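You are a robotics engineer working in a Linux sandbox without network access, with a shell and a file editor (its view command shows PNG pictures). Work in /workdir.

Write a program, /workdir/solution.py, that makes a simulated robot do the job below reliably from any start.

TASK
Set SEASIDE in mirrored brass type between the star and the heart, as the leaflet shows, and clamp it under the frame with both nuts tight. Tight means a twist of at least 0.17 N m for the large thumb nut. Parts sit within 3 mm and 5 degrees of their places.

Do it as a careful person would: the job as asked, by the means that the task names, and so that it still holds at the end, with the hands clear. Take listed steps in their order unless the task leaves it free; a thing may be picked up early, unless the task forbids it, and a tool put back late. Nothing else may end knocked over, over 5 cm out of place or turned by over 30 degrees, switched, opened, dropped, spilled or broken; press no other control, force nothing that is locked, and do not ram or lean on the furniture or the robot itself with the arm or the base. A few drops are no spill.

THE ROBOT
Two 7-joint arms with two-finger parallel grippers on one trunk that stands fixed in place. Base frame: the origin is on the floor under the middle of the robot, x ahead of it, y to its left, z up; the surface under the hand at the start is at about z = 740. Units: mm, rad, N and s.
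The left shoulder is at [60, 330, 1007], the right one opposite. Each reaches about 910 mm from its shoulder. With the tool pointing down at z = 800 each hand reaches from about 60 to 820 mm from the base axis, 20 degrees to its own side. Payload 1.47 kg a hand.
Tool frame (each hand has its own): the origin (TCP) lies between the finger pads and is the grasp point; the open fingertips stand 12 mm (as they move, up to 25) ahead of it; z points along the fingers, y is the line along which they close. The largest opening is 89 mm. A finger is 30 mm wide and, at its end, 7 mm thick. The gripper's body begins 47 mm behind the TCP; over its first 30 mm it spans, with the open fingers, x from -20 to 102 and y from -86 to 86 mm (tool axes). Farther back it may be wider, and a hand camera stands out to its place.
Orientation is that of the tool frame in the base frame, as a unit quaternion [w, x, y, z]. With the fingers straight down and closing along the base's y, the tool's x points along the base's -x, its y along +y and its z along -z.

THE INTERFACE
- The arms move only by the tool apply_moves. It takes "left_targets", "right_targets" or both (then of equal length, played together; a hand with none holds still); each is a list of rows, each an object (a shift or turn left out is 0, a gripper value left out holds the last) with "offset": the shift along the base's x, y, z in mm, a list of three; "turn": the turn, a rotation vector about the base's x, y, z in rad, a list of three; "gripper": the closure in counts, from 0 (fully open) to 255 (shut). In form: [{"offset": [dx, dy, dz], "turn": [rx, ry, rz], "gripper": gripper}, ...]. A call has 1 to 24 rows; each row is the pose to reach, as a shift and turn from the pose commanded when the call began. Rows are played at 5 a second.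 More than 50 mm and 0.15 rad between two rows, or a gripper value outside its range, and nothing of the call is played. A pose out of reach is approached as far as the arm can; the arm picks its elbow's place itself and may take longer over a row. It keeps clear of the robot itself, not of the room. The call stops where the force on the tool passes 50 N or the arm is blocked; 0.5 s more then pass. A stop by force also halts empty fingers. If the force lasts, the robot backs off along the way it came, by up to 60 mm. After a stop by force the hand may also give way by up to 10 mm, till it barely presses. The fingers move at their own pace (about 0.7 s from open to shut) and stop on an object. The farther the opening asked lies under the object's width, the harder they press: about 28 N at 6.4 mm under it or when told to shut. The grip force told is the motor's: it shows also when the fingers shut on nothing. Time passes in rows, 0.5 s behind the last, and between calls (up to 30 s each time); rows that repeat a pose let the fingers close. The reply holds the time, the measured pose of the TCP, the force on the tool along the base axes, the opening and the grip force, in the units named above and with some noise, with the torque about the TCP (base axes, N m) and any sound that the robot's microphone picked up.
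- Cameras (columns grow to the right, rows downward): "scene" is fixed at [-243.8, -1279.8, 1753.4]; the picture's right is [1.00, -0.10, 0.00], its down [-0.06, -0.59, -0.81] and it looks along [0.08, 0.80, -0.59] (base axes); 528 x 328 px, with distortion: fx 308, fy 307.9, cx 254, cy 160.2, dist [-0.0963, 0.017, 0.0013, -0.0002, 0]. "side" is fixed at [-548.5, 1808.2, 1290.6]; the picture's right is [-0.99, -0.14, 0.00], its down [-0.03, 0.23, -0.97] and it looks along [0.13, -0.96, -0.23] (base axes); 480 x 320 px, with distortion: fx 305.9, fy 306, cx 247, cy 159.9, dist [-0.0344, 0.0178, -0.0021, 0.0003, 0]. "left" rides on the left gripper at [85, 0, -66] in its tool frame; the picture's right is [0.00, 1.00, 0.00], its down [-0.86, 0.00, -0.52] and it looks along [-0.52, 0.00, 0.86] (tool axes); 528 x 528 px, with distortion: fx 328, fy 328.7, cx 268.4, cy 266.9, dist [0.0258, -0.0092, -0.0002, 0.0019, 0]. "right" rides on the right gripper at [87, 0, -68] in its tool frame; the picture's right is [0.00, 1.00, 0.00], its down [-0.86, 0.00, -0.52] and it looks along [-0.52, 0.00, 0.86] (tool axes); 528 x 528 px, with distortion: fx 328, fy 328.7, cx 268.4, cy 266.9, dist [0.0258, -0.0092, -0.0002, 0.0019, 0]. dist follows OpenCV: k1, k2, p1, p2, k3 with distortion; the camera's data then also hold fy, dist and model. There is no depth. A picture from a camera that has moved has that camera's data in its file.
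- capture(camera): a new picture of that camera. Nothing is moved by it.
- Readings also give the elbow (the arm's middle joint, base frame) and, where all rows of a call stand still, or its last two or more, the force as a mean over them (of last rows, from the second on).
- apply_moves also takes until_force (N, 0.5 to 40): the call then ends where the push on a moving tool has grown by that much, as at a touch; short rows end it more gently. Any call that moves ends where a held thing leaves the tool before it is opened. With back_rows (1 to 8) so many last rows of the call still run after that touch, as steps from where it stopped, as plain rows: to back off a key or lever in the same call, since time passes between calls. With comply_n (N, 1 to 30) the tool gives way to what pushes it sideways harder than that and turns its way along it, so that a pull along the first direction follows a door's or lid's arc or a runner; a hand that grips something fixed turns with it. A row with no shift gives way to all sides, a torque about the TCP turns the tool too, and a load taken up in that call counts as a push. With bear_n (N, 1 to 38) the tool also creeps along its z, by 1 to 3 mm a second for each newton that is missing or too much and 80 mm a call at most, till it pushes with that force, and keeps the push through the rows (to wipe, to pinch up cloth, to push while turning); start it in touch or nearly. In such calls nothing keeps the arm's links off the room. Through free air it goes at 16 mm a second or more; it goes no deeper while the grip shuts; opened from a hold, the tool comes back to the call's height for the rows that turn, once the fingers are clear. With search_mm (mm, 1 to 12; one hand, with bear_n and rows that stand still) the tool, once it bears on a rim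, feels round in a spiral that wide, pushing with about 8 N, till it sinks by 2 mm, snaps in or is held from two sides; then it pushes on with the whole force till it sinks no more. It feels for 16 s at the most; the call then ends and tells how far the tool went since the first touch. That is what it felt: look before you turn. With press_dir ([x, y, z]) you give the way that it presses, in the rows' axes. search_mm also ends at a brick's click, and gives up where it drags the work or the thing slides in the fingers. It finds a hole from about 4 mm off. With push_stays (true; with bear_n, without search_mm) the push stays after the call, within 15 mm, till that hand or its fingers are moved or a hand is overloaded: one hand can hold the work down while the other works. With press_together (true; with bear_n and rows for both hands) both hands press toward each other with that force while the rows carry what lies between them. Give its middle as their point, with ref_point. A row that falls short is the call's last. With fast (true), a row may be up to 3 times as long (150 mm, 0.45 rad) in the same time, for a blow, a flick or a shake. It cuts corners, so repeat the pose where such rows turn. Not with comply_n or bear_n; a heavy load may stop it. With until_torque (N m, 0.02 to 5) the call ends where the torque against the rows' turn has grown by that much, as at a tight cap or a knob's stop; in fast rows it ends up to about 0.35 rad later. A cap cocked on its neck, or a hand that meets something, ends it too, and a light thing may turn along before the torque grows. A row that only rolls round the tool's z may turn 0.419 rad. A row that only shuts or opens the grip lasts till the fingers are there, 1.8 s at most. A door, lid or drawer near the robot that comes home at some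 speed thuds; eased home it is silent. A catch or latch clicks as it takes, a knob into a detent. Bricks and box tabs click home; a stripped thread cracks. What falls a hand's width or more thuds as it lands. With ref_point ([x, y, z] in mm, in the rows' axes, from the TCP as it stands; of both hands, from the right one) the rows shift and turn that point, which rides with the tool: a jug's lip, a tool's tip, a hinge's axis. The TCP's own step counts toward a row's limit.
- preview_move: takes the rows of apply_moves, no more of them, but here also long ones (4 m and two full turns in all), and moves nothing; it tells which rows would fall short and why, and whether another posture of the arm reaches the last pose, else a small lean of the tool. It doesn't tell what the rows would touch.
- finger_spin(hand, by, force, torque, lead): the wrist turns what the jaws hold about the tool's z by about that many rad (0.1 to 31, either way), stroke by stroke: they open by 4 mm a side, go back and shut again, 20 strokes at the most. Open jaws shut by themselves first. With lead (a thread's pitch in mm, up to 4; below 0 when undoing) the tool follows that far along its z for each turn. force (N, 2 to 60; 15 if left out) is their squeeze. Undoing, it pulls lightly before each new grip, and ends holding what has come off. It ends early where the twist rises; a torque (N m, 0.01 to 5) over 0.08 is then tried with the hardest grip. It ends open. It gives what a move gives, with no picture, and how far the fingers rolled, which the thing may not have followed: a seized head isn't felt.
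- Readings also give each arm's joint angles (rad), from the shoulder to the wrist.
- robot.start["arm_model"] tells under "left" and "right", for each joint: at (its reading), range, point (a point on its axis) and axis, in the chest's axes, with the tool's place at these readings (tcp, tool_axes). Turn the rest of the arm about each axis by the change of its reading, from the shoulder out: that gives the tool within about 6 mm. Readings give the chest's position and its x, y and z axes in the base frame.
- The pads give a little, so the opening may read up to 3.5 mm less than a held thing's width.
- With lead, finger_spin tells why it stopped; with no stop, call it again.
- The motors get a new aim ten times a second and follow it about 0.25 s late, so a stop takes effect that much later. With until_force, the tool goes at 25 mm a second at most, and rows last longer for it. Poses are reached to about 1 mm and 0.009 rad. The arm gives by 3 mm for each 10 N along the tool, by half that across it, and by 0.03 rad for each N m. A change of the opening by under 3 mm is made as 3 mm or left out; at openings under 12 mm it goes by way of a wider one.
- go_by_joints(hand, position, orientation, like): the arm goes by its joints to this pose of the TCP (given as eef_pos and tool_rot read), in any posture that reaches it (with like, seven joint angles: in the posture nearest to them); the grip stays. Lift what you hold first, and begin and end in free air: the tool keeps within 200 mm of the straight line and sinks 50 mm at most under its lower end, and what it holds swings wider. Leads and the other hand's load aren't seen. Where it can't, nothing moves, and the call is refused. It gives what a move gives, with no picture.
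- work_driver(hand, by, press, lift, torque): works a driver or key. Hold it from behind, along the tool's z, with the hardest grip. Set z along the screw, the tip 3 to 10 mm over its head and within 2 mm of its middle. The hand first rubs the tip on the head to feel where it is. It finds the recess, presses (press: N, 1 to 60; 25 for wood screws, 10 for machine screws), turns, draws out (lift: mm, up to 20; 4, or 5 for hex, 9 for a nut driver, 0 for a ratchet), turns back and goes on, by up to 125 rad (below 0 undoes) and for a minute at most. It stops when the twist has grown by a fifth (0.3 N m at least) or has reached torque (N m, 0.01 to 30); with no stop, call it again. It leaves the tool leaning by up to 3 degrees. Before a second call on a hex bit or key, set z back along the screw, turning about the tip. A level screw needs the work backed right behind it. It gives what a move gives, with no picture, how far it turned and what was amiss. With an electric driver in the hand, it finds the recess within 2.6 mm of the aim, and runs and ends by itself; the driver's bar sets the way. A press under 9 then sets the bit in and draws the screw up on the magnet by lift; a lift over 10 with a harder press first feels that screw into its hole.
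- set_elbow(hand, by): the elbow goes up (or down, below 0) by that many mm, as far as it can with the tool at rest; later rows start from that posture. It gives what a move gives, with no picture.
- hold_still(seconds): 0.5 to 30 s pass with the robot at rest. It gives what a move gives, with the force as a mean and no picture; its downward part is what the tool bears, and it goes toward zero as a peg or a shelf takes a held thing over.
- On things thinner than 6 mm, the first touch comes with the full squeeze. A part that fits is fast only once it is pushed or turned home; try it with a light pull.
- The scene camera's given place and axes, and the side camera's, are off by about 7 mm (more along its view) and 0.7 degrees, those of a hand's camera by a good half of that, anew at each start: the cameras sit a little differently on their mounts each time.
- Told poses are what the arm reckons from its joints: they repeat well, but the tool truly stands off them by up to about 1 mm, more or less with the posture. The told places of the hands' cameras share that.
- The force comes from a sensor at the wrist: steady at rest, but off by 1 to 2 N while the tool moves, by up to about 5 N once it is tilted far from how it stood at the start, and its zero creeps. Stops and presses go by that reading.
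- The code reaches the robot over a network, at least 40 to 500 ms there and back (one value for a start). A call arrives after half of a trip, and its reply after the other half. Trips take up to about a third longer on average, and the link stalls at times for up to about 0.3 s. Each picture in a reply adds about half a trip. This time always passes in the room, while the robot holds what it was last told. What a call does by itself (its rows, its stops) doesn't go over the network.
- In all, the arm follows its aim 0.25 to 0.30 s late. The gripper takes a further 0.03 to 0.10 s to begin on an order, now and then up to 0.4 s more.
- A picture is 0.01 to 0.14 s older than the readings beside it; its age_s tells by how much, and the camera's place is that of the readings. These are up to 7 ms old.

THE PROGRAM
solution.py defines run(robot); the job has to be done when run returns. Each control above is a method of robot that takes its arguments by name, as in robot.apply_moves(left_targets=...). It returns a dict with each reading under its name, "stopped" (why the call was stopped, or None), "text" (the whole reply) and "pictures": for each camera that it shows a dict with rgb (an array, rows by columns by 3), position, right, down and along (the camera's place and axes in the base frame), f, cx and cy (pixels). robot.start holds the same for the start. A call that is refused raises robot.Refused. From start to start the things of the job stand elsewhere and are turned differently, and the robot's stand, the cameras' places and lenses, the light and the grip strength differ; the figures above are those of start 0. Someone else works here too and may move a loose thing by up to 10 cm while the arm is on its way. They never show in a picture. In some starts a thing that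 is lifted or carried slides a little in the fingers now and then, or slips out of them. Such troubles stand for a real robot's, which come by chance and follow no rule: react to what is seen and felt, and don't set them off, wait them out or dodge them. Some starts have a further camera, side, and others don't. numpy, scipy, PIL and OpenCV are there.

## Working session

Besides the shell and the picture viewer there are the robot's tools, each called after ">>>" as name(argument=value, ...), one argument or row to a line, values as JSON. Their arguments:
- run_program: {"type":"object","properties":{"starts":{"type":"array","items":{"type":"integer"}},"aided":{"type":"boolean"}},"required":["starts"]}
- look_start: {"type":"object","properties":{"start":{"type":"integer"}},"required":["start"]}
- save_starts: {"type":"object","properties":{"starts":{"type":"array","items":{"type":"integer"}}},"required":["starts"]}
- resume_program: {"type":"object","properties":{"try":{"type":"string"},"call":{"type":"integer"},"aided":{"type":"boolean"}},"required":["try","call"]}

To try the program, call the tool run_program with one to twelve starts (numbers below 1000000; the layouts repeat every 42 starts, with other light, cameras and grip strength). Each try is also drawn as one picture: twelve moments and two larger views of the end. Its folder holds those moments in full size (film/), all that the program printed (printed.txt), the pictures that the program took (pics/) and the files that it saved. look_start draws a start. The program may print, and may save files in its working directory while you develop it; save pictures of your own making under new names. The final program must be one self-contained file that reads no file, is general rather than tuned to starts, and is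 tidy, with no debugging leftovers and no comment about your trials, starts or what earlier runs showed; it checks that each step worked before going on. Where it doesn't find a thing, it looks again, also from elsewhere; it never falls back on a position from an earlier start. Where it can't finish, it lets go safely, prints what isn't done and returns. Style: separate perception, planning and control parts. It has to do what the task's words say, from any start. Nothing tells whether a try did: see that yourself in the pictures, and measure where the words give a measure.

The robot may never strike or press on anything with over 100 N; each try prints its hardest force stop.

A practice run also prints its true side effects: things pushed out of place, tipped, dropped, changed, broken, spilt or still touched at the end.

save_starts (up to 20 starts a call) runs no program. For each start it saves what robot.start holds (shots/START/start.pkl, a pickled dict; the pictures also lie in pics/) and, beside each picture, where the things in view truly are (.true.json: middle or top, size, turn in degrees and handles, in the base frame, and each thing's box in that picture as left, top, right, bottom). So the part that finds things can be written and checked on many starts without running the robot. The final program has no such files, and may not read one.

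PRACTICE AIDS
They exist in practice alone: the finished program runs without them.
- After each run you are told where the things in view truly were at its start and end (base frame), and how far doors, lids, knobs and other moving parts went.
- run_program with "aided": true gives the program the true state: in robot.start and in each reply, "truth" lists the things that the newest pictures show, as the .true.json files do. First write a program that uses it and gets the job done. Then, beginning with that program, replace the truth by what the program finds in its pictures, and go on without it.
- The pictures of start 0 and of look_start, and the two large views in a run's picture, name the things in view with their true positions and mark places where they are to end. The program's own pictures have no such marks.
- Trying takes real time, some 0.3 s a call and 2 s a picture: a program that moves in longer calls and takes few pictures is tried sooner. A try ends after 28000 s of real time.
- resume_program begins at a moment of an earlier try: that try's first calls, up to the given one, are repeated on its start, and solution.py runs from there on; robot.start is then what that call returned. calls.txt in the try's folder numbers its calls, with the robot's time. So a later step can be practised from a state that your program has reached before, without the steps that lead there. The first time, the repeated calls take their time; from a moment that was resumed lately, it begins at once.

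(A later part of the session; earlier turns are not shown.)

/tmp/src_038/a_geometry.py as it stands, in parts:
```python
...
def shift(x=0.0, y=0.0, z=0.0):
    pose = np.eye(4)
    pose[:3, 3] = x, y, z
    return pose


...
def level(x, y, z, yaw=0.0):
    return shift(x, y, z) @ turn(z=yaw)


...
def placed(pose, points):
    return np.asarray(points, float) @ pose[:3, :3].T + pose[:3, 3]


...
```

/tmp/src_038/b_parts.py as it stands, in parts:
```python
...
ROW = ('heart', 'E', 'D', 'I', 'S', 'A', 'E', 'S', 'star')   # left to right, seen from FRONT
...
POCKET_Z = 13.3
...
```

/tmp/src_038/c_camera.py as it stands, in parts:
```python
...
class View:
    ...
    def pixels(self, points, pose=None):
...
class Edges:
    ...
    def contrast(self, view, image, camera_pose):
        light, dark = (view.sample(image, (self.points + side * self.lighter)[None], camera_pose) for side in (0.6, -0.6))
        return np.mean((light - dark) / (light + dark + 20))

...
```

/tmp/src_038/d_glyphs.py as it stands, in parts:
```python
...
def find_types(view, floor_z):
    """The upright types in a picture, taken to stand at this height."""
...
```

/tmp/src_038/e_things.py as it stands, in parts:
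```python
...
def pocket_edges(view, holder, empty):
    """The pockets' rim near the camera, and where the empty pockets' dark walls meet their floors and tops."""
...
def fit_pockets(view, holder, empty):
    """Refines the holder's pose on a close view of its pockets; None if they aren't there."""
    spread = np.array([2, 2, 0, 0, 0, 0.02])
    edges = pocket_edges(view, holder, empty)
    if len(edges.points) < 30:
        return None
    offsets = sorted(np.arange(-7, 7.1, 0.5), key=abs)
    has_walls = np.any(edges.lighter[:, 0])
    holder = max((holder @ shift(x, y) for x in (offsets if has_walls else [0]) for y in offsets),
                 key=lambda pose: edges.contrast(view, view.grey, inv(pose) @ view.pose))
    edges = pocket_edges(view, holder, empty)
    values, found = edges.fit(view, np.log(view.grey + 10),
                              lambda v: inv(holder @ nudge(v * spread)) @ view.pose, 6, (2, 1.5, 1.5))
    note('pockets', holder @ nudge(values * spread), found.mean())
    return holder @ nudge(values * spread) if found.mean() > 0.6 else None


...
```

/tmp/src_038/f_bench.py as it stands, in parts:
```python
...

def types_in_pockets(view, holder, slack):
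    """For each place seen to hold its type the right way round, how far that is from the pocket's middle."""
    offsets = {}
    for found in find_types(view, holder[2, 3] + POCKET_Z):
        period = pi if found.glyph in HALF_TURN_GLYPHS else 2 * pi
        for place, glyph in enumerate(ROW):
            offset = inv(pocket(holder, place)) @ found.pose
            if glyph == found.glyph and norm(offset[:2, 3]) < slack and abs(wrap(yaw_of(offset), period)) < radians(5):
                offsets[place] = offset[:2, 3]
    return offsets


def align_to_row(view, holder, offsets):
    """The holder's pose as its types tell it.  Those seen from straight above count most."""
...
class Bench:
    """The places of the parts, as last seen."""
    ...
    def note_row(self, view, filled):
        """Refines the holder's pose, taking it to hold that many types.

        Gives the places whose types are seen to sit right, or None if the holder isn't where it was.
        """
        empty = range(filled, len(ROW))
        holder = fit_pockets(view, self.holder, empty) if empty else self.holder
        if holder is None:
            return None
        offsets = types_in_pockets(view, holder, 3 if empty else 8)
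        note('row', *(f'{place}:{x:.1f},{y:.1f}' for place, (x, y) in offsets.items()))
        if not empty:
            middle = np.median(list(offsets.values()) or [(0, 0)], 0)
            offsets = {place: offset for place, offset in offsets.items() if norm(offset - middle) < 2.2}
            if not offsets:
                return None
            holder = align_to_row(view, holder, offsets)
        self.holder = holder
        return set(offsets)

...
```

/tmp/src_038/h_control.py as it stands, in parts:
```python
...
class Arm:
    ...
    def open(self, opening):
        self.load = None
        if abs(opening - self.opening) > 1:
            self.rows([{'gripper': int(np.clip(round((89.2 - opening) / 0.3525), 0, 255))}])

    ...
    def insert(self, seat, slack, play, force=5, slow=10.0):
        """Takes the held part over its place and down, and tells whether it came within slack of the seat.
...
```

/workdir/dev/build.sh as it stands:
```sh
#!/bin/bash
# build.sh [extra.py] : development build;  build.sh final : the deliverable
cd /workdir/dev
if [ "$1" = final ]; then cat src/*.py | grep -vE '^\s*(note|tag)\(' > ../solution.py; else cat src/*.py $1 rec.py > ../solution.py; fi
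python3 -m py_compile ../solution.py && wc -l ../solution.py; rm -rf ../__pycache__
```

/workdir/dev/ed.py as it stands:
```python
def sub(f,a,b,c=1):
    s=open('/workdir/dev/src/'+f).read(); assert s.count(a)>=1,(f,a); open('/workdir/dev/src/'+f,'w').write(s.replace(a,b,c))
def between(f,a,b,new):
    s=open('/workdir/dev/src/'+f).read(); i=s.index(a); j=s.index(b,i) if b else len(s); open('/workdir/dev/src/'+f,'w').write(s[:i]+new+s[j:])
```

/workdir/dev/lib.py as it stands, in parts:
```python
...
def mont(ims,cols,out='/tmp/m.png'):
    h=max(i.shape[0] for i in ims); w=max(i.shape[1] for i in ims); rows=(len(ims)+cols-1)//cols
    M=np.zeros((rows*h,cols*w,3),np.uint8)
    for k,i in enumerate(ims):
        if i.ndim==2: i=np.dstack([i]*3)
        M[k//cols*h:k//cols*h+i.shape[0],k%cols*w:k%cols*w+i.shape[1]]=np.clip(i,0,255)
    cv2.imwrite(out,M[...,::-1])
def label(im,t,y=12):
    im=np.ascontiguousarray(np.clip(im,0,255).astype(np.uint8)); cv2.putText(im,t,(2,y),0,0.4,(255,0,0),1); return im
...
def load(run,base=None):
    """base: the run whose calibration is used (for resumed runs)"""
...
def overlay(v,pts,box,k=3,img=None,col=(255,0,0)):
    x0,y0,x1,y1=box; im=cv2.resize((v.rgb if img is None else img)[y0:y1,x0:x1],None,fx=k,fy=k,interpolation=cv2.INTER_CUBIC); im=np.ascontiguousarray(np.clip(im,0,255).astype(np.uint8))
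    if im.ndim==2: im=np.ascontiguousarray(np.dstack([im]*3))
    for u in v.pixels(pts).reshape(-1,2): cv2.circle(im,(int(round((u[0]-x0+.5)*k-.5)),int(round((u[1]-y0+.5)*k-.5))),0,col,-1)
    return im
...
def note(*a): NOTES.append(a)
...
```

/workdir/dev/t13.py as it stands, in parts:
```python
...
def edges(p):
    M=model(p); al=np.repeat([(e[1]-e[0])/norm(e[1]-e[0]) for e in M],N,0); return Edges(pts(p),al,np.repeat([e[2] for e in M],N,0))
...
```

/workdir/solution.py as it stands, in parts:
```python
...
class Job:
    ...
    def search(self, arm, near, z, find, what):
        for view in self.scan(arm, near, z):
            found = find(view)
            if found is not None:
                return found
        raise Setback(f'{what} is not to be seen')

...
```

```bash
cd /workdir/dev; awk '$2>=220 && $2<=420 && $1!="."' ../runs/038_start212/trace.txt | grep -vE "plan|miss " | cut -c1-200; cat > /tmp/b.py <<'E'
import re,glob,numpy as np
# distribution of row offsets when there are empty pockets
big=[];allx=[]
for f in sorted(glob.glob('/workdir/runs/03[2-8]*/trace.txt')):
    L=open(f).read().split('\n')
    for a,b in zip(L,L[1:]):
        if ' pockets ' in a and ' row' in b:
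            o=[tuple(map(float,m)) for m in re.findall(r'(\d):(-?[\d.]+),(-?[\d.]+)',b)]
            if o:
                o=np.array(o); m=o[-1,1:]; allx.append(m)
                if abs(m).max()>1.0: big.append((f.split('/')[-2],a,b))
allx=np.array(allx); print(len(allx),allx.mean(0),allx.std(0))
for b in big: print(*b)
E
python3 /tmp/b.py
```

```text
T 221 letter s type(400.0, 110.0, 803.0) y-90.0 t0
# 221 pockets <400.7 -8.9 740.0|0.0 0.0 89.8> 1.00
# 221 row 6:-0.0,-0.2
# 223 insert 0 -0.10 <0.1 -0.3 0.1|0.1 0.1 -0.0>
T 228 letter s type(401.0, 55.0, 766.0) y-90.0 t0
# 228 pockets <400.7 -8.2 740.0|0.0 0.0 89.8> 1.00
# 228 row 6:-0.3,-0.1 7:-0.4,-0.2
# 228 snapshot set_type 8
T 239 star type(401.0, -14.0, 802.0) y89.0 t0
# 239 pockets <401.0 -11.9 740.0|0.0 0.0 89.9> 0.79
# 239 row 6:2.7,-0.1 7:2.6,-0.2
# 269 SETBACK set_type [8] the type does not go into its pocket
# 269 snapshot set_type 8
T 279 star type(612.0, 119.0, 760.0) y-90.0 t0
# 279 row 7:2.9,-0.0
# 283 strays []
# 286 strays []
T 298 star type(402.0, -13.0, 802.0) y90.0 t0
# 298 pockets <401.1 -12.0 740.0|0.0 0.0 89.9> 0.79
# 298 row 6:2.8,-0.1 7:2.6,-0.2
# 328 SETBACK set_type [8] the type does not go into its pocket
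# 328 snapshot set_type 8
# 338 row 7:2.6,0.1
# 342 strays []
# 345 strays []
# 354 SETBACK set_type [8] a part slipped out of the left hand
# 354 snapshot set_type 8
T 360 star type(452.0, 20.0, 752.0) y42.0 t0
# 360 row 7:0.3,-0.1
# 364 strays [[426.18 19.87 780.00]]
# 368 strays []
# 371 strays []
# 374 strays []
# 377 strays []
T 388 star type(401.0, 130.0, 802.0) y90.0 t0
# 388 pockets <400.3 -8.5 740.0|0.0 0.0 89.7> 1.00
# 388 row 7:-0.4,-0.3
# 390 insert 0 0.00 <0.3 -0.1 0.0|-0.2 0.0 0.0>
T 395 star type(401.0, 76.0, 766.0) y90.0 t0
# 395 row 7:-0.6,-0.3 8:-0.4,0.3
# 395 snapshot lay_frame
# 400 frame <662.1 -381.1 755.0|0.0 0.0 91.5> 0.97 0.66 0.74 2 True
T 408 clamp frame(662.0, -381.0, 799.0) y-89.0 t0
# 408 held frame <0.2 -0.1 0.9|-0.0 0.4 0.1> 0.99 1
T 411 clamp frame(400.0, -9.0, 793.0) y-90.0 t0
# 411 held frame <-0.0 0.0 -0.0|0.0 0.0 -0.0> 0.96 0
# 411 row 5:0.5,-1.0 6:-0.3,-0.9 7:-0.5,-1.0 8:-0.3,-0.4
# 411 off <-0.3 -1.0 29.3|-0.1 0.3 0.0>
T 414 clamp frame(401.0, -9.0, 787.0) y-90.0 t0
# 414 held frame <-0.0 0.0 0.0|-0.0 0.0 0.0> 0.97 0
# 414 row 2:0.8,-0.5 3:1.0,-0.3 4:0.3,-0.4 5:0.5,-0.3 6:-0.3,-0.2 7:-0.5,-0.3 8:-0.2,0.4
# 414 off <-0.0 -0.3 23.3|-0.1 0.3 -0.4>
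# 416 insert 0 -0.02 <0.6 -0.2 0.0|0.1 0.0 0.1>
T 419 clamp frame(401.0, -8.0, 763.0) y-90.0 t0
# 419 ends [[-112.00 -0.14 -0.06] [112.00 -0.34 -0.79]] 0.95
# 420 snapshot put_nut -1
472 [ 0.31419492 -0.01694915] [0.47258506 0.20244484]
032_start1 # 216 pockets <403.1 -6.0 740.0|0.0 0.0 -90.1> 1.00 # 216 row 7:-0.6,0.2 6:-0.5,0.2 5:0.2,0.2 4:0.5,0.1 3:0.8,-0.2 2:0.8,-0.4 1:1.0,-0.4 0:1.8,-0.2
032_start1 # 226 pockets <403.0 -5.7 740.0|0.0 0.0 -90.2> 1.00 # 226 row 7:-0.6,0.2 6:-0.6,0.2 5:0.1,0.2 0:1.4,-0.1
032_start32 # 69 pockets <401.3 -6.1 740.0|0.0 0.0 -90.5> 1.00 # 69 row 0:1.1,0.2
032_start32 # 140 pockets <400.7 -6.8 740.0|0.0 0.0 -90.5> 0.86 # 140 row 3:0.5,0.2 2:0.4,0.2 1:0.4,-0.2 0:1.2,0.3
032_start32 # 178 pockets <400.9 -6.5 740.0|0.0 0.0 -90.5> 0.96 # 178 row 4:-0.0,0.3 3:0.8,0.2 2:0.7,0.2 1:0.7,-0.2 0:1.4,0.2
032_start32 # 195 pockets <401.4 -6.0 740.0|0.0 0.0 -90.5> 0.91 # 195 row 5:0.1,0.0 4:0.2,0.3 3:1.1,0.1 2:1.0,0.1 1:1.1,-0.2 0:1.8,0.2
032_start32 # 212 pockets <400.8 -6.0 740.0|0.0 0.0 -90.4> 0.96 # 212 row 6:0.4,0.3 5:0.3,0.1 4:0.5,0.4 3:1.3,0.2 2:1.3,0.3 1:1.5,-0.0 0:2.2,0.5
032_start32 # 297 pockets <400.9 -6.0 740.0|0.0 0.0 -90.5> 0.85 # 297 row 6:0.1,0.3 5:0.1,0.1 4:0.2,0.3 0:1.6,0.4
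032_start32 # 304 pockets <401.1 -6.2 740.0|0.0 0.0 -90.5> 1.00 # 304 row 7:0.1,-0.3 6:0.2,0.3 5:0.1,0.1 4:0.3,0.3 3:1.0,0.2 2:1.1,0.1 1:1.2,-0.3 0:2.0,0.2
032_start37 # 177 pockets <400.2 -2.8 740.0|0.0 0.0 -90.1> 1.00 # 177 row 6:0.0,0.1 5:0.5,0.1 4:0.6,0.2 3:0.4,0.2 2:0.8,0.2 1:1.1,0.2 0:1.2,0.2
032_start37 # 194 pockets <400.1 -3.1 740.0|0.0 0.0 -90.1> 1.00 # 194 row 7:-0.5,0.2 6:-0.3,0.1 5:0.3,0.1 4:0.4,0.1 3:0.3,0.2 2:0.8,0.2 1:1.3,0.2 0:1.4,0.2
032_start37 # 204 pockets <400.1 -3.0 740.0|0.0 0.0 -90.0> 1.00 # 204 row 7:-0.4,0.2 6:-0.2,0.1 5:0.4,0.1 0:1.5,0.3
033_start30 # 225 pockets <398.5 -2.6 740.0|0.0 0.0 -89.6> 0.96 # 225 row 6:0.4,0.2 5:0.8,0.2 4:1.0,0.1 3:0.8,0.2 2:0.8,0.1 1:1.4,0.0 0:1.2,-0.2
033_start30 # 242 pockets <398.9 -2.7 740.0|0.0 0.0 -89.5> 1.00 # 242 row 7:-0.3,-0.3 6:0.1,0.2 5:0.5,0.2 4:0.7,0.1 3:0.4,0.2 2:0.5,0.1 1:1.1,0.0 0:1.1,-0.2
033_start30 # 252 pockets <399.0 -2.9 740.0|0.0 0.0 -89.5> 1.00 # 252 row 7:-0.3,-0.3 6:0.2,0.2 5:0.6,0.1 4:0.9,0.1 0:1.3,-0.3
038_start210 # 158 pockets <400.6 1.4 740.0|0.0 0.0 89.3> 0.82 # 158 row 2:2.7,-0.1 3:2.8,-0.1 4:2.6,0.3
038_start212 # 239 pockets <401.0 -11.9 740.0|0.0 0.0 89.9> 0.79 # 239 row 6:2.7,-0.1 7:2.6,-0.2
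038_start212 # 298 pockets <401.1 -12.0 740.0|0.0 0.0 89.9> 0.79 # 298 row 6:2.8,-0.1 7:2.6,-0.2
038_start215 # 119 pockets <398.9 -2.8 740.0|0.0 0.0 -90.5> 0.85 # 119 row 3:-0.1,-0.1 2:0.6,0.2 1:1.1,0.3
038_start215 # 143 pockets <398.8 -2.0 740.0|0.0 0.0 -90.5> 0.75 # 143 row 5:0.8,0.2 4:1.1,-0.0 3:1.0,0.0 2:1.6,0.3 1:2.1,0.4 0:1.4,0.3
038_start215 # 153 pockets <399.2 -1.9 740.0|0.0 0.0 -90.5> 0.74 # 153 row 5:0.9,0.1 4:1.2,-0.1 3:1.1,-0.1
038_start215 # 160 pockets <399.0 -1.7 740.0|0.0 0.0 -90.6> 0.75 # 160 row 6:0.3,0.2 5:1.2,0.1 4:1.5,-0.1 3:1.3,-0.1 2:2.0,0.2 1:2.5,0.3 0:1.8,0.2
038_start216 # 101 pockets <400.1 -5.9 740.0|0.0 0.0 -90.2> 1.00 # 101 row 2:-0.1,-0.2 1:0.3,-0.0 0:1.1,0.3
038_start216 # 111 pockets <400.3 -5.8 740.0|0.0 0.0 -90.3> 0.74 # 111 row 2:0.0,-0.3 1:0.4,-0.0 0:1.2,0.4
038_start216 # 118 pockets <400.5 -5.5 740.0|0.0 0.0 -90.2> 1.00 # 118 row 3:0.2,-0.0 2:0.1,-0.3 1:0.5,-0.0 0:1.2,0.4
038_start216 # 144 pockets <400.3 -5.1 740.0|0.0 0.0 -90.2> 1.00 # 144 row 4:0.6,0.3 3:0.5,0.0 2:0.5,-0.2 1:0.9,0.0 0:1.5,0.4
038_start216 # 161 pockets <400.2 -4.9 740.0|0.0 0.0 -90.2> 0.99 # 161 row 5:0.4,0.0 4:0.8,0.3 3:0.6,0.0 2:0.6,-0.2 1:1.0,-0.0 0:1.5,0.4
```

```bash
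cd /workdir/dev; cat > /tmp/b.py <<'E'
from lib import *
ims=[]
for run,n,filled,hy,hx,yaw,good in (('038_start210',158,5,1.4,400.6,89.3,4.0),('038_start212',239,8,-11.9,401,89.9,-8.9)):
    v=load(run)[n]
    for y in (hy,good):
        H=level(hx,y,740,radians(yaw)); e=pocket_edges(v,H,range(filled,9))
        c=v.pixels(placed(H,e.points)).mean(0).astype(int)
        ims.append(label(overlay(v,placed(H,e.points),(160,max(0,c[1]-110),370,max(0,c[1]-110)+200),3),'%s %.1f %.3f'%(run,y,e.contrast(v,v.grey,inv(H)@v.pose))))
mont(ims,2)
E
./py /tmp/b.py
```

```text
(no output)
```

View /tmp/m.png

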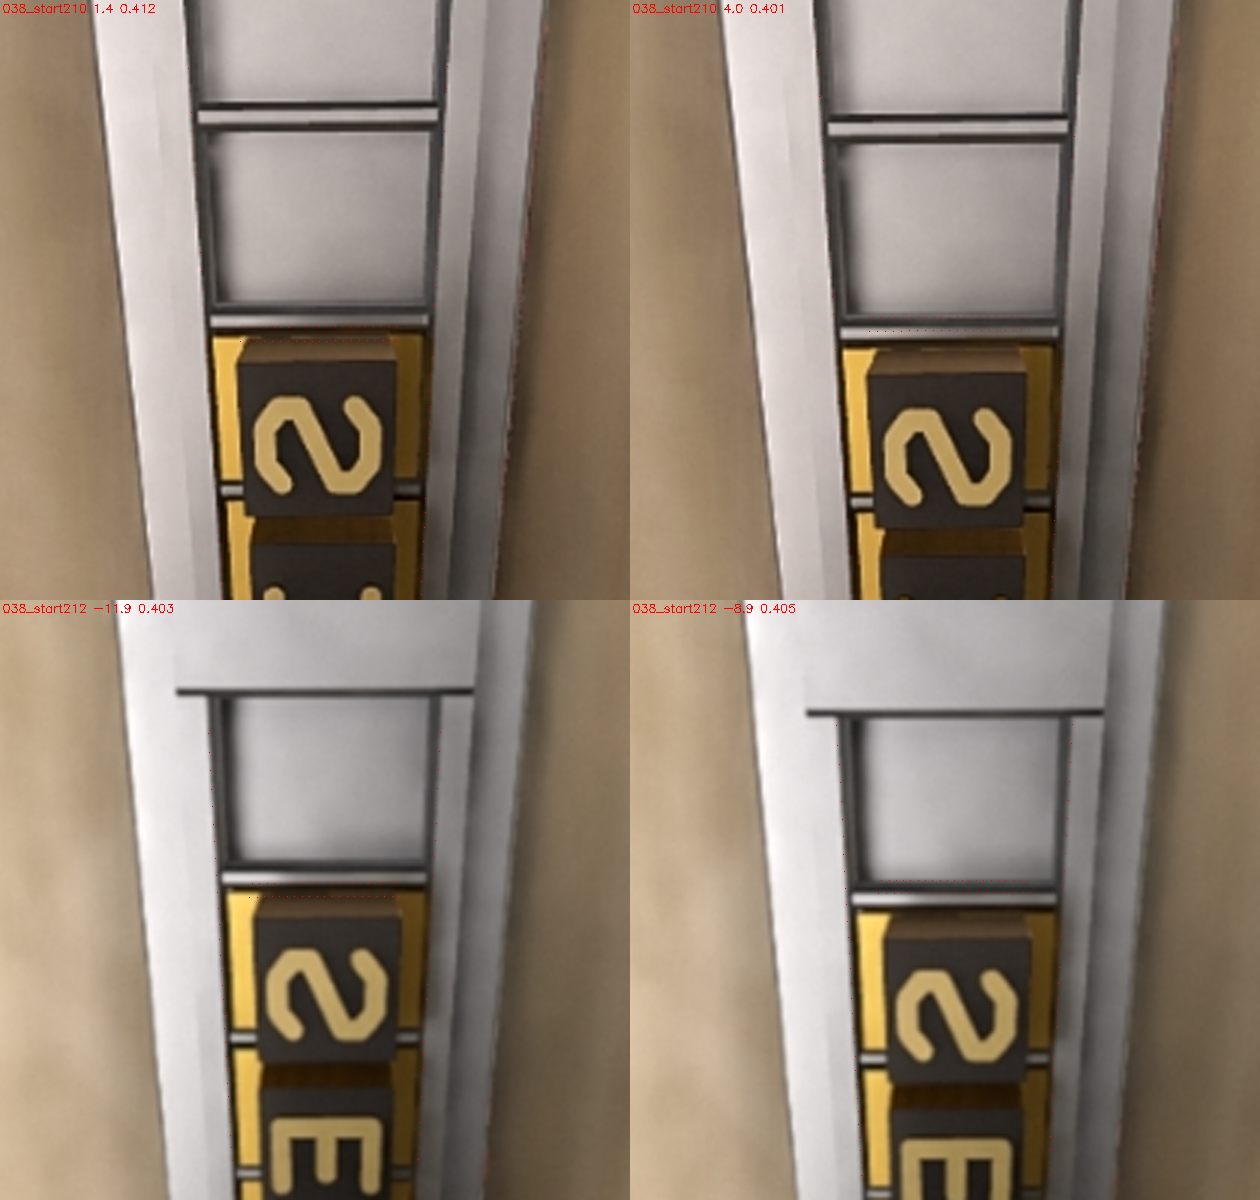

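```bash
cd /workdir/dev; cat > /tmp/b.py <<'E'
from lib import *
import re,os
from multiprocessing import Pool
def one(d):
    run=os.path.basename(d); out=[]
    t=open(d+'/trace.txt').read().split('\n')
    try: V=load(run)
    except Exception as e: return out
    place=None
    for l in t:
        m=re.match(r'# (\d+) snapshot set_type (\d)',l)
        if m: place=int(m[2]); k=0
        m=re.match(r'# (\d+) pockets <(\S+) (\S+) \S+\|\S+ \S+ (\S+)>',l)
        if m and int(m[1]) in V:
            v=V[int(m[1])]; H=level(float(m[2]),float(m[3]),740,radians(float(m[4])))
            filled=place+(not any(tg[0]=='inhand' for tg in v.tags))
            if filled>8: continue
            e=pocket_edges(v,H,range(filled,9))
            if len(e.points)<30: continue
            xs=np.arange(-7,7.1,0.5)
            c=np.array([e.contrast(v,v.grey,inv(H@shift(x))@v.pose) for x in xs])
            near=abs(xs)<=1
            o=types_in_pockets(v,H,8)
            out.append((run,v.n,filled,int(np.abs(e.lighter[:,0]).sum()),c[near].max()-c[~near].max(),xs[~near][c[~near].argmax()],c[near].max()-np.median(c),o.get(filled-1,[np.nan])[0]))
    return out
if __name__=='__main__':
    ds=sorted(glob.glob('/workdir/runs/038*')+glob.glob('/workdir/runs/032*'))
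    R=sum(Pool(6).map(one,ds),[])
    pickle.dump(R,open('/tmp/R.pkl','wb'))
    R.sort(key=lambda r:r[4]); print(len(R))
    for r in R[:25]: print(r[:4],np.round(r[4:],3))
    print(np.percentile([r[4] for r in R],[5,25,50,75]),np.percentile([r[6] for r in R],[0,5,25,50,75]))
E
OMP_NUM_THREADS=1 ./py /tmp/b.py
```

```text
430
('032_start38', 219, 8, 42) [-0.   -2.5   0.18 -0.07]
('038_start212', 239, 8, 42) [-0.    3.    0.17  2.62]
('032_start34', 192, 8, 42) [-0.   -2.5   0.19  0.32]
('038_start218', 148, 5, 42) [ 0.01 -2.5   0.13 -0.02]
('038_start210', 158, 5, 42) [0.01 3.   0.12 2.65]
('032_start33', 139, 5, 42) [ 0.02 -2.5   0.11  0.33]
('032_start38', 154, 5, 42) [ 0.02 -3.    0.15 -0.14]
('038_start212', 298, 8, 42) [0.02 3.   0.17 2.63]
('038_start219', 171, 4, 42) [ 0.03 -2.5   0.18 -0.42]
('032_start39', 195, 7, 42) [ 0.03 -2.5   0.11  0.3 ]
('038_start212', 166, 5, 42) [ 0.03 -3.    0.15 -0.18]
('038_start210', 198, 6, 42) [0.04 2.   0.1   nan]
('032_start39', 167, 6, 84) [ 0.05 -2.    0.1   0.23]
('032_start32', 188, 5, 42) [ 0.05 -3.    0.14 -0.38]
('032_start38', 102, 2, 42) [ 0.05 -3.    0.18 -0.36]
('038_start219', 196, 6, 42) [0.05 2.   0.11 0.21]
('032_start32', 116, 2, 42) [ 0.06 -3.    0.14 -0.24]
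('032_start39', 81, 1, 84) [ 0.06 -2.    0.13  0.28]
('032_start32', 50, 0, 63) [0.07 2.   0.11  nan]
('032_start38', 74, 1, 42) [ 0.07 -2.5   0.25 -0.59]
('032_start40', 48, 0, 63) [0.07 2.   0.13  nan]
('038_start218', 212, 8, 63) [ 0.07 -2.5   0.17  0.01]
('032_start36', 107, 4, 42) [0.07 2.   0.12  nan]
('032_start39', 149, 5, 42) [ 0.07 -7.    0.09  0.87]
('032_start32', 205, 6, 63) [ 0.07 -3.    0.15 -0.27]
[0.07 0.1  0.13 0.16] [0.08 0.11 0.15 0.18 0.23]
```

```bash
cd /workdir/dev; cat > /tmp/e.py <<'E'
import sys; sys.path.insert(0,'/workdir/dev')
from ed import *
sub('src/e_things.py','''    """Refines the holder's pose on a close view of its pockets; None if they aren't there."""
''','''    """Refines the holder's pose on a close view of its pockets; None if they aren't there.

    The gap beside a type looks much like a pocket's wall, so a fit near the given pose is preferred.
    """
    def merit(x, y):
        return edges.contrast(view, view.grey, inv(holder @ shift(x, y)) @ view.pose) - 0.016 * min(abs(x), 2.5)

''')
sub('src/e_things.py','''    holder = max((holder @ shift(x, y) for x in (offsets if has_walls else [0]) for y in offsets),
                 key=lambda pose: edges.contrast(view, view.grey, inv(pose) @ view.pose))
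''','''    steps = [(x, y) for x in (offsets if has_walls else [0]) for y in offsets]
    holder = holder @ shift(*max(steps, key=lambda step: merit(*step)))
''')
sub('src/f_bench.py','''def types_in_pockets(view, holder, slack):''','''def types_in_pockets(types, holder, slack):''')
sub('src/f_bench.py','''    for found in find_types(view, holder[2, 3] + POCKET_Z):
        period''','''    for found in types:
        period''')
between('src/f_bench.py','''        empty = range(filled, len(ROW))
''','''        self.holder = holder
        return set(offsets)''','''        types = find_types(view, self.holder[2, 3] + POCKET_Z)
        offsets = types_in_pockets(types, self.holder, 8)
        middle = np.median(list(offsets.values()) or [(0, 0)], 0)
        offsets = {place: offset for place, offset in offsets.items() if norm(offset - middle) < 2.2}
        holder = align_to_row(view, self.holder, offsets) if offsets else self.holder
        if filled < len(ROW):
            holder = fit_pockets(view, holder, range(filled, len(ROW)))
            if holder is None:
                return None
            offsets = types_in_pockets(types, holder, 3)
        elif not offsets:
            return None
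        note('row', *(f'{place}:{x:.1f},{y:.1f}' for place, (x, y) in offsets.items()))
''')
E
cat ed.py; python3 /tmp/e.py; grep -n -A26 "def note_row" src/f_bench.py
```

```text
def sub(f,a,b,c=1):
    s=open('/workdir/dev/src/'+f).read(); assert s.count(a)>=1,(f,a); open('/workdir/dev/src/'+f,'w').write(s.replace(a,b,c))
def between(f,a,b,new):
    s=open('/workdir/dev/src/'+f).read(); i=s.index(a); j=s.index(b,i) if b else len(s); open('/workdir/dev/src/'+f,'w').write(s[:i]+new+s[j:])
86:    def note_row(self, view, filled):
87-        """Refines the holder's pose, taking it to hold that many types.
88-
89-        Gives the places whose types are seen to sit right, or None if the holder isn't where it was.
90-        """
91-        empty = range(filled, len(ROW))
92-        holder = fit_pockets(view, self.holder, empty) if empty else self.holder
93-        if holder is None:
94-            return None
95-        offsets = types_in_pockets(view, holder, 3 if empty else 8)
96-        note('row', *(f'{place}:{x:.1f},{y:.1f}' for place, (x, y) in offsets.items()))
97-        if not empty:
98-            middle = np.median(list(offsets.values()) or [(0, 0)], 0)
99-            offsets = {place: offset for place, offset in offsets.items() if norm(offset - middle) < 2.2}
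100-            if not offsets:
101-                return None
102-            holder = align_to_row(view, holder, offsets)
103-        self.holder = holder
104-        return set(offsets)
105-
106-    def forget(self, pose):
107-        self.types = [t for t in self.types if apart(t.pose, pose) > 1]
108-        self.nuts = [nut for nut in self.nuts if apart(nut, pose) > 1]
109-
110-    def brass_parts(self):
111-        """Each as its pose and its shape."""
112-        return [*((t.pose, TYPE_SHAPE) for t in self.types),Traceback (most recent call last):
  File "/tmp/e.py", line 3, in <module>
    sub('src/e_things.py','''    """Refines the holder's pose on a close view of its pockets; None if they aren't there."""
    ~~~^^^^^^^^^^^^^^^^^^^^^^^^^^^^^^^^^^^^^^^^^^^^^^^^^^^^^^^^^^^^^^^^^^^^^^^^^^^^^^^^^^^^^^^^^^^^^^^^^^^^^^^^^^^^^^^^^^^^
    ''','''    """Refines the holder's pose on a close view of its pockets; None if they aren't there.
    ^^^^^^^^^^^^^^^^^^^^^^^^^^^^^^^^^^^^^^^^^^^^^^^^^^^^^^^^^^^^^^^^^^^^^^^^^^^^^^^^^^^^^^^^^^^^^^^^^^
    ...<5 lines>...
    
    
    ''')
    ^^^^
  File "/workdir/dev/ed.py", line 2, in sub
    s=open('/workdir/dev/src/'+f).read(); assert s.count(a)>=1,(f,a); open('/workdir/dev/src/'+f,'w').write(s.replace(a,b,c))
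      ~~~~^^^^^^^^^^^^^^^^^^^^^^^
FileNotFoundError: [Errno 2] No such file or directory: '/workdir/dev/src/src/e_things.py'
```

```bash
cd /workdir/dev; sed -i "s#'src/#'#" /tmp/e.py; python3 /tmp/e.py; cat > /tmp/b.py <<'E'
from lib import *
import re,os
from multiprocessing import Pool
def one(d):
    run=os.path.basename(d); out=[]
    t=open(d+'/trace.txt').read().split('\n')
    V=load(run); place=None; rng=np.random.default_rng(1)
    for l in t:
        m=re.match(r'# (\d+) snapshot set_type (\d)',l)
        if m: place=int(m[2])
        m=re.match(r'# (\d+) pockets <(\S+) (\S+) \S+\|\S+ \S+ (\S+)>',l)
        if m and int(m[1]) in V:
            v=V[int(m[1])]; H=level(float(m[2]),float(m[3]),740,radians(float(m[4])))
            filled=place+(not any(tg[0]=='inhand' for tg in v.tags))
            if filled>8: continue
            for dx in (0,rng.uniform(-4,4)):
                b=Bench(); b.holder=H@shift(dx,dx/3); s=b.note_row(v,filled)
                out.append((run,v.n,filled,round(dx,1),None if s is None else np.round((inv(H)@b.holder)[:2,3],2),s))
    return out
if __name__=='__main__':
    ds=sorted(glob.glob('/workdir/runs/038*')+glob.glob('/workdir/runs/032*'))
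    R=sum(Pool(6).map(one,ds),[])
    print(len(R))
    for r in R:
        if r[4] is None or abs(r[4]).max()>0.45 or (r[2] and r[2]-1 not in r[5]): print(r)
E
OMP_NUM_THREADS=1 ./py /tmp/b.py
```

```text
Still running in the background as job /tmp/bash_jobs.1000/fc5746d8b76f (pid 10185).
```

```bash
nproc; top -bn1 | head -15; cat /tmp/bash_jobs.1000/fc5746d8b76f/std*; free -m
```

```text
2
top - 12:03:15 up  7:43,  0 users,  load average: 0.02, 0.26, 1.02
Tasks: 91 total, 1 running, 90 sleep, 0 d-sleep, 0 stopped, 0 zombie
%Cpu(s):  0.0 us,  0.0 sy,  0.0 ni, 97.6 id,  2.4 wa,  0.0 hi,  0.0 si,  0.0 st 
MiB Mem :   3984.7 total,   1833.8 free,   2236.0 used,     78.0 buff/cache     
MiB Swap:      0.0 total,      0.0 free,      0.0 used.   1748.8 avail Mem 

  PID USER      PR  NI    VIRT    RES    SHR S  %CPU  %MEM     TIME+ COMMAND
    1 root      10 -10   66804  14384  10072 S   0.0   0.4   2:18.39 process_a+
    2 root      20   0       0      0      0 S   0.0   0.0   0:00.01 kthreadd
    3 root      20   0       0      0      0 S   0.0   0.0   0:00.00 pool_work+
    4 root       0 -20       0      0      0 I   0.0   0.0   0:00.00 kworker/R+
    5 root       0 -20       0      0      0 I   0.0   0.0   0:00.00 kworker/R+
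    6 root       0 -20       0      0      0 I   0.0   0.0   0:00.00 kworker/R+
    7 root       0 -20       0      0      0 I   0.0   0.0   0:00.00 kworker/R+
    8 root       0 -20       0      0      0 I   0.0   0.0   0:00.00 kworker/R+
               total        used        free      shared  buff/cache   available
Mem:            3984        2235        1833          13          78        1748
Swap:              0           0           0
```

```bash
kill -- -$(cat /tmp/bash_jobs.1000/fc5746d8b76f/pid); cd /workdir/dev; sed -i 's/Pool(6).map(one,ds)/map(one,ds)/' /tmp/b.py; timeout 560 ./py /tmp/b.py
```

```text
860
('032_start1', 85, 3, 0, array([0.02, 0.01]), {1})
('032_start1', 85, 3, -1.5, array([0.02, 0.01]), {1})
('032_start32', 69, 2, 0, array([ 0.02, -0.03]), {0})
('032_start32', 69, 2, -2.8, array([ 0.02, -0.03]), {0})
('032_start32', 153, 5, 0, array([0.02, 0.01]), {3})
('032_start32', 153, 5, -3.8, array([0.02, 0.01]), {3})
('032_start32', 237, 8, 0, array([0.05, 0.02]), {6})
('032_start32', 237, 8, -2.9, array([0.05, 0.02]), {6})
('032_start36', 107, 4, 0, array([0.05, 0.05]), {2})
('032_start36', 107, 4, 2.6, array([0.05, 0.05]), {2})
('032_start36', 129, 4, 0, array([-0.03, -0.02]), {2})
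('032_start36', 129, 4, -0.7, array([-0.03, -0.02]), {2})
('032_start36', 152, 4, 0, array([-0.04, -0.03]), {2})
('032_start36', 152, 4, 0.4, array([-0.04, -0.03]), {2})
('032_start36', 250, 6, 0, array([-0.03,  0.01]), {4})
('032_start36', 250, 6, 2.3, array([-0.03,  0.01]), {4})
('032_start36', 307, 8, 0, array([0.04, 0.02]), {6})
('032_start36', 307, 8, -2.4, array([0.04, 0.02]), {6})
('032_start37', 135, 6, 0, array([-0.03,  0.02]), {4})
('032_start37', 135, 6, 2.0, array([-0.03,  0.02]), {4})
('032_start39', 55, 1, 0, array([ 0.02, -0.03]), set())
('032_start39', 55, 1, 0.1, array([ 0.02, -0.04]), set())
('032_start41', 175, 8, 0, array([ 0.02, -0.03]), {6})
('032_start41', 175, 8, -1.6, array([ 0.02, -0.03]), {6})
('038_start210', 122, 5, 0, array([-0.04,  0.02]), {3})
('038_start210', 122, 5, 0.4, array([-0.04,  0.02]), {3})
('038_start210', 158, 5, 0, array([2.83, 0.  ]), {2, 3, 4})
('038_start210', 158, 5, 0.3, array([2.83, 0.  ]), {2, 3, 4})
('038_start210', 198, 6, 0, array([-0.02, -0.02]), {4})
('038_start210', 198, 6, -1.4, array([-0.02, -0.02]), {4})
('038_start212', 147, 6, 0, array([-0.05, -0.02]), {4})
('038_start212', 147, 6, 2.0, array([-0.05, -0.02]), {4})
('038_start212', 203, 8, 0, array([ 0.02, -0.01]), {6})
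('038_start212', 203, 8, -0.4, array([ 0.02, -0.01]), {6})
('038_start212', 239, 8, 0, array([2.9 , 0.04]), {0, 1, 5, 6, 7})
('038_start212', 239, 8, -2.4, array([2.9 , 0.04]), {0, 1, 5, 6, 7})
('038_start212', 298, 8, 0, array([3.05, 0.09]), {0, 1, 5, 6, 7})
('038_start212', 298, 8, -1.9, array([3.05, 0.08]), {0, 1, 5, 6, 7})
('038_start219', 74, 2, 0, array([-0.01, -0.04]), {0})
('038_start219', 74, 2, -2.8, array([-0.01, -0.04]), {0})
('038_start219', 98, 2, 0, array([ 0.01, -0.01]), {0})
('038_start219', 98, 2, 3.6, array([ 0.01, -0.01]), {0})
('038_start221', 52, 1, 0, array([ 0.01, -0.05]), set())
('038_start221', 52, 1, 0.1, array([ 0.01, -0.06]), set())
```

```bash
cd /workdir/dev; ./build.sh final; awk 'length>120{print FILENAME":"FNR": "length": "$0}' ../solution.py; python3 -m pyflakes ../solution.py 2>&1 | head; python3 - <<'E'
import ast,re
src=open('/workdir/solution.py').read(); t=ast.parse(src)
# unused locals and unused globals
for f in ast.walk(t):
    if isinstance(f,ast.FunctionDef):
        st={n.id for n in ast.walk(f) if isinstance(n,ast.Name) and isinstance(n.ctx,ast.Store)}|{a.arg for a in f.args.args}
        ld={n.id for n in ast.walk(f) if isinstance(n,ast.Name) and isinstance(n.ctx,ast.Load)}
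        u=st-ld-{'_','self','cls'}
        if u: print(f.name,u)
names=[n.name for n in ast.walk(t) if isinstance(n,(ast.FunctionDef,ast.ClassDef))]+[x.id for n in t.body if isinstance(n,ast.Assign) for x in n.targets if isinstance(x,ast.Name)]
for n in names:
    if len(re.findall(r'\b'+n+r'\b',src))<2: print('unused',n)
print([l for l in src.split('\n') if re.search(r'\b(note|tag)\(',l)])
print([l for l in src.split('\n') if '#' in l and '====' not in l])
E
```

```text
1932 ../solution.py
../solution.py:316: 122:         light, dark = (view.sample(image, (self.points + side * self.lighter)[None], camera_pose) for side in (0.6, -0.6))
../solution.py:1673: 124:             grips = [grip for grip in holder_grips(bench.holder) if arm.kinematics.slides(grip.tool, drawn_out @ grip.hold)]
../solution.py:1716: 121:                                  lambda grip: looking_at(placed(grip.part, (0, 0, TYPE_HEIGHT)), grip.hover, arm.camera))
python3.13: No module named pyflakes
frame_hold {'edges'}
unused run
unused __add__
unused rolled
[]
['# Geometry', '# The parts.  Each has its origin in the middle of its underside.', 'WORK_X = 400.0      # the holder is worked on at this distance, straight ahead of the robot', "ROW = ('heart', 'E', 'D', 'I', 'S', 'A', 'E', 'S', 'star')   # left to right, seen from FRONT", 'NUT_SHANK = (14.0, 12.0)    # width and height', '    rests: list         # the ways it can come to rest: its tilt toward x, and its turn about its own axis', '# Perception: cameras', '        values = np.zeros(count + 1)    # the last one is how far blur moves all the edges', '# Perception: types', '# Perception: holder, frame and nuts', "# The holder's polished flanks mirror the table, so its grey ends at their upper edges.", '    weights = [view.clear * np.where(view.rgb[...,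 1] > 238, 0.2, 1) for view in views]     # a gleam tells little', '# Perception: what is known of the table', '        self.types = []     # the loose ones', '        self.filled = 0     # how many types are set', '        self.screwed = set()    # the ends of the holder that have their nut', '        self.area = None    # least and greatest x and y of the part of the table that the job takes up', '# Planning', 'SAFE_Z = 857.0          # TCP height from which the empty hand may travel by its joints', 'CARRY_Z = 790.0         # height of the underside of a carried part', 'LONGEST_STRETCH = 643.0     # from shoulder to wrist', 'LOOK_RAY = np.array([-np.sin(0.15), 0, np.cos(0.15)])   # tool axes; clear of the fingers', '    part: np.ndarray        # where the part is', "    hold: np.ndarray        # the tool in the part's frame", '    leeway: float = 2.5         # how far short of their height the fingers may meet the floor', '    excess: float = 2.5         # how much wider the part may turn out to be', '    goal: np.ndarray = None     # where the part is to go', '# A nut is held by the top of its head alone, so that the turning fingers pass over the types.', '# Control', '        self.aim = self.pose    # the commanded pose, from which rows are counted', '        self.load = None        # the grip by which a part is being carried', '        self.focus = self.pose  # where the hand last held a part, or was about to', '# The job', 'STROKE_ANGLE = 4.8      # the turn that the wrist gives a nut at one go', '    # ---- Looking for things ----', '    # ---- Taking and carrying ----', '    # ---- Parts that have fallen ----', '    # ---- The holder ----', '    # ---- The types ----', '    # ---- The frame ----', '    # ---- The nuts ----', '    # ---- Running the steps ----']
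```

```bash
cd /workdir/dev; cat ../runs/0[23]*/trace.txt | grep SETBACK | sed 's/^# [0-9]* SETBACK //; s/\[[-0-9]*\]//' | sort | uniq -c | sort -rn; grep -l "not where it was" ../runs/*/trace.txt; ls ../runs | cut -d_ -f1 | uniq -c | tr '\n' ' '; df -h /workdir | tail -1; du -sh ../runs
```

```text
     54 lay_frame  no grip has room and is within reach
     51 set_type  a part slipped out of the left hand
     34 lay_frame  a part slipped out of the right hand
     29 lay_frame  the right hand missed its grip
     20 set_type  the left hand missed its grip
     19 put_nut  the right hand missed its grip
     10 put_nut  a nut is not to be seen
      8 put_nut  a part slipped out of the right hand
      7 tighten  the nut is not on its stud
      7 set_type  no grip has room and is within reach
      6 set_type  the I type is not to be seen
      6 set_type  the D type is not to be seen
      5 set_type  the left hand fell short: out of reach
      5 lay_frame  the holder is not where it was
      5 lay_frame  go_by_joints was refused: it found no way there; nothing moved
      4 set_type  the type does not go into its pocket
      4 put_nut  the nut does not stay on its stud
      3 set_type  the S type is not to be seen
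      3 lay_frame  the frame does not go down over the types
      2 lay_frame  the fingers met something on the way down
      1 set_type  the heart type is not to be seen
      1 set_type  resumed
      1 put_nut  the nut does not go on its stud
      1 put_nut  resumed
      1 place_holder  the left hand fell short: out of reach
      1 lay_frame  the right hand fell short: stopped in row 3 (right hand): the held thing left the tool; the commanded pose is now the measured one
      1 lay_frame  the frame is not to be seen
      1 lay_frame  resumed
../runs/017_start4/trace.txt
../runs/017_start5/trace.txt
../runs/019_start6/trace.txt
../runs/035_start45/trace.txt
      1 004       1 005       1 006       1 007       6 008       1 009       1 010       1 011       1 012       1 013       1 014       1 015       1 016       3 017       1 018       4 019       8 020       8 021       6 022       3 023      10 024       1 025       2 026       4 027       1 028       4 029       1 030       1 031      12 032       4 033       1 034       1 035       1 036       1 037      12 038 /dev/vda        252G  9.1G   73G  12% /
7.2G	../runs
```

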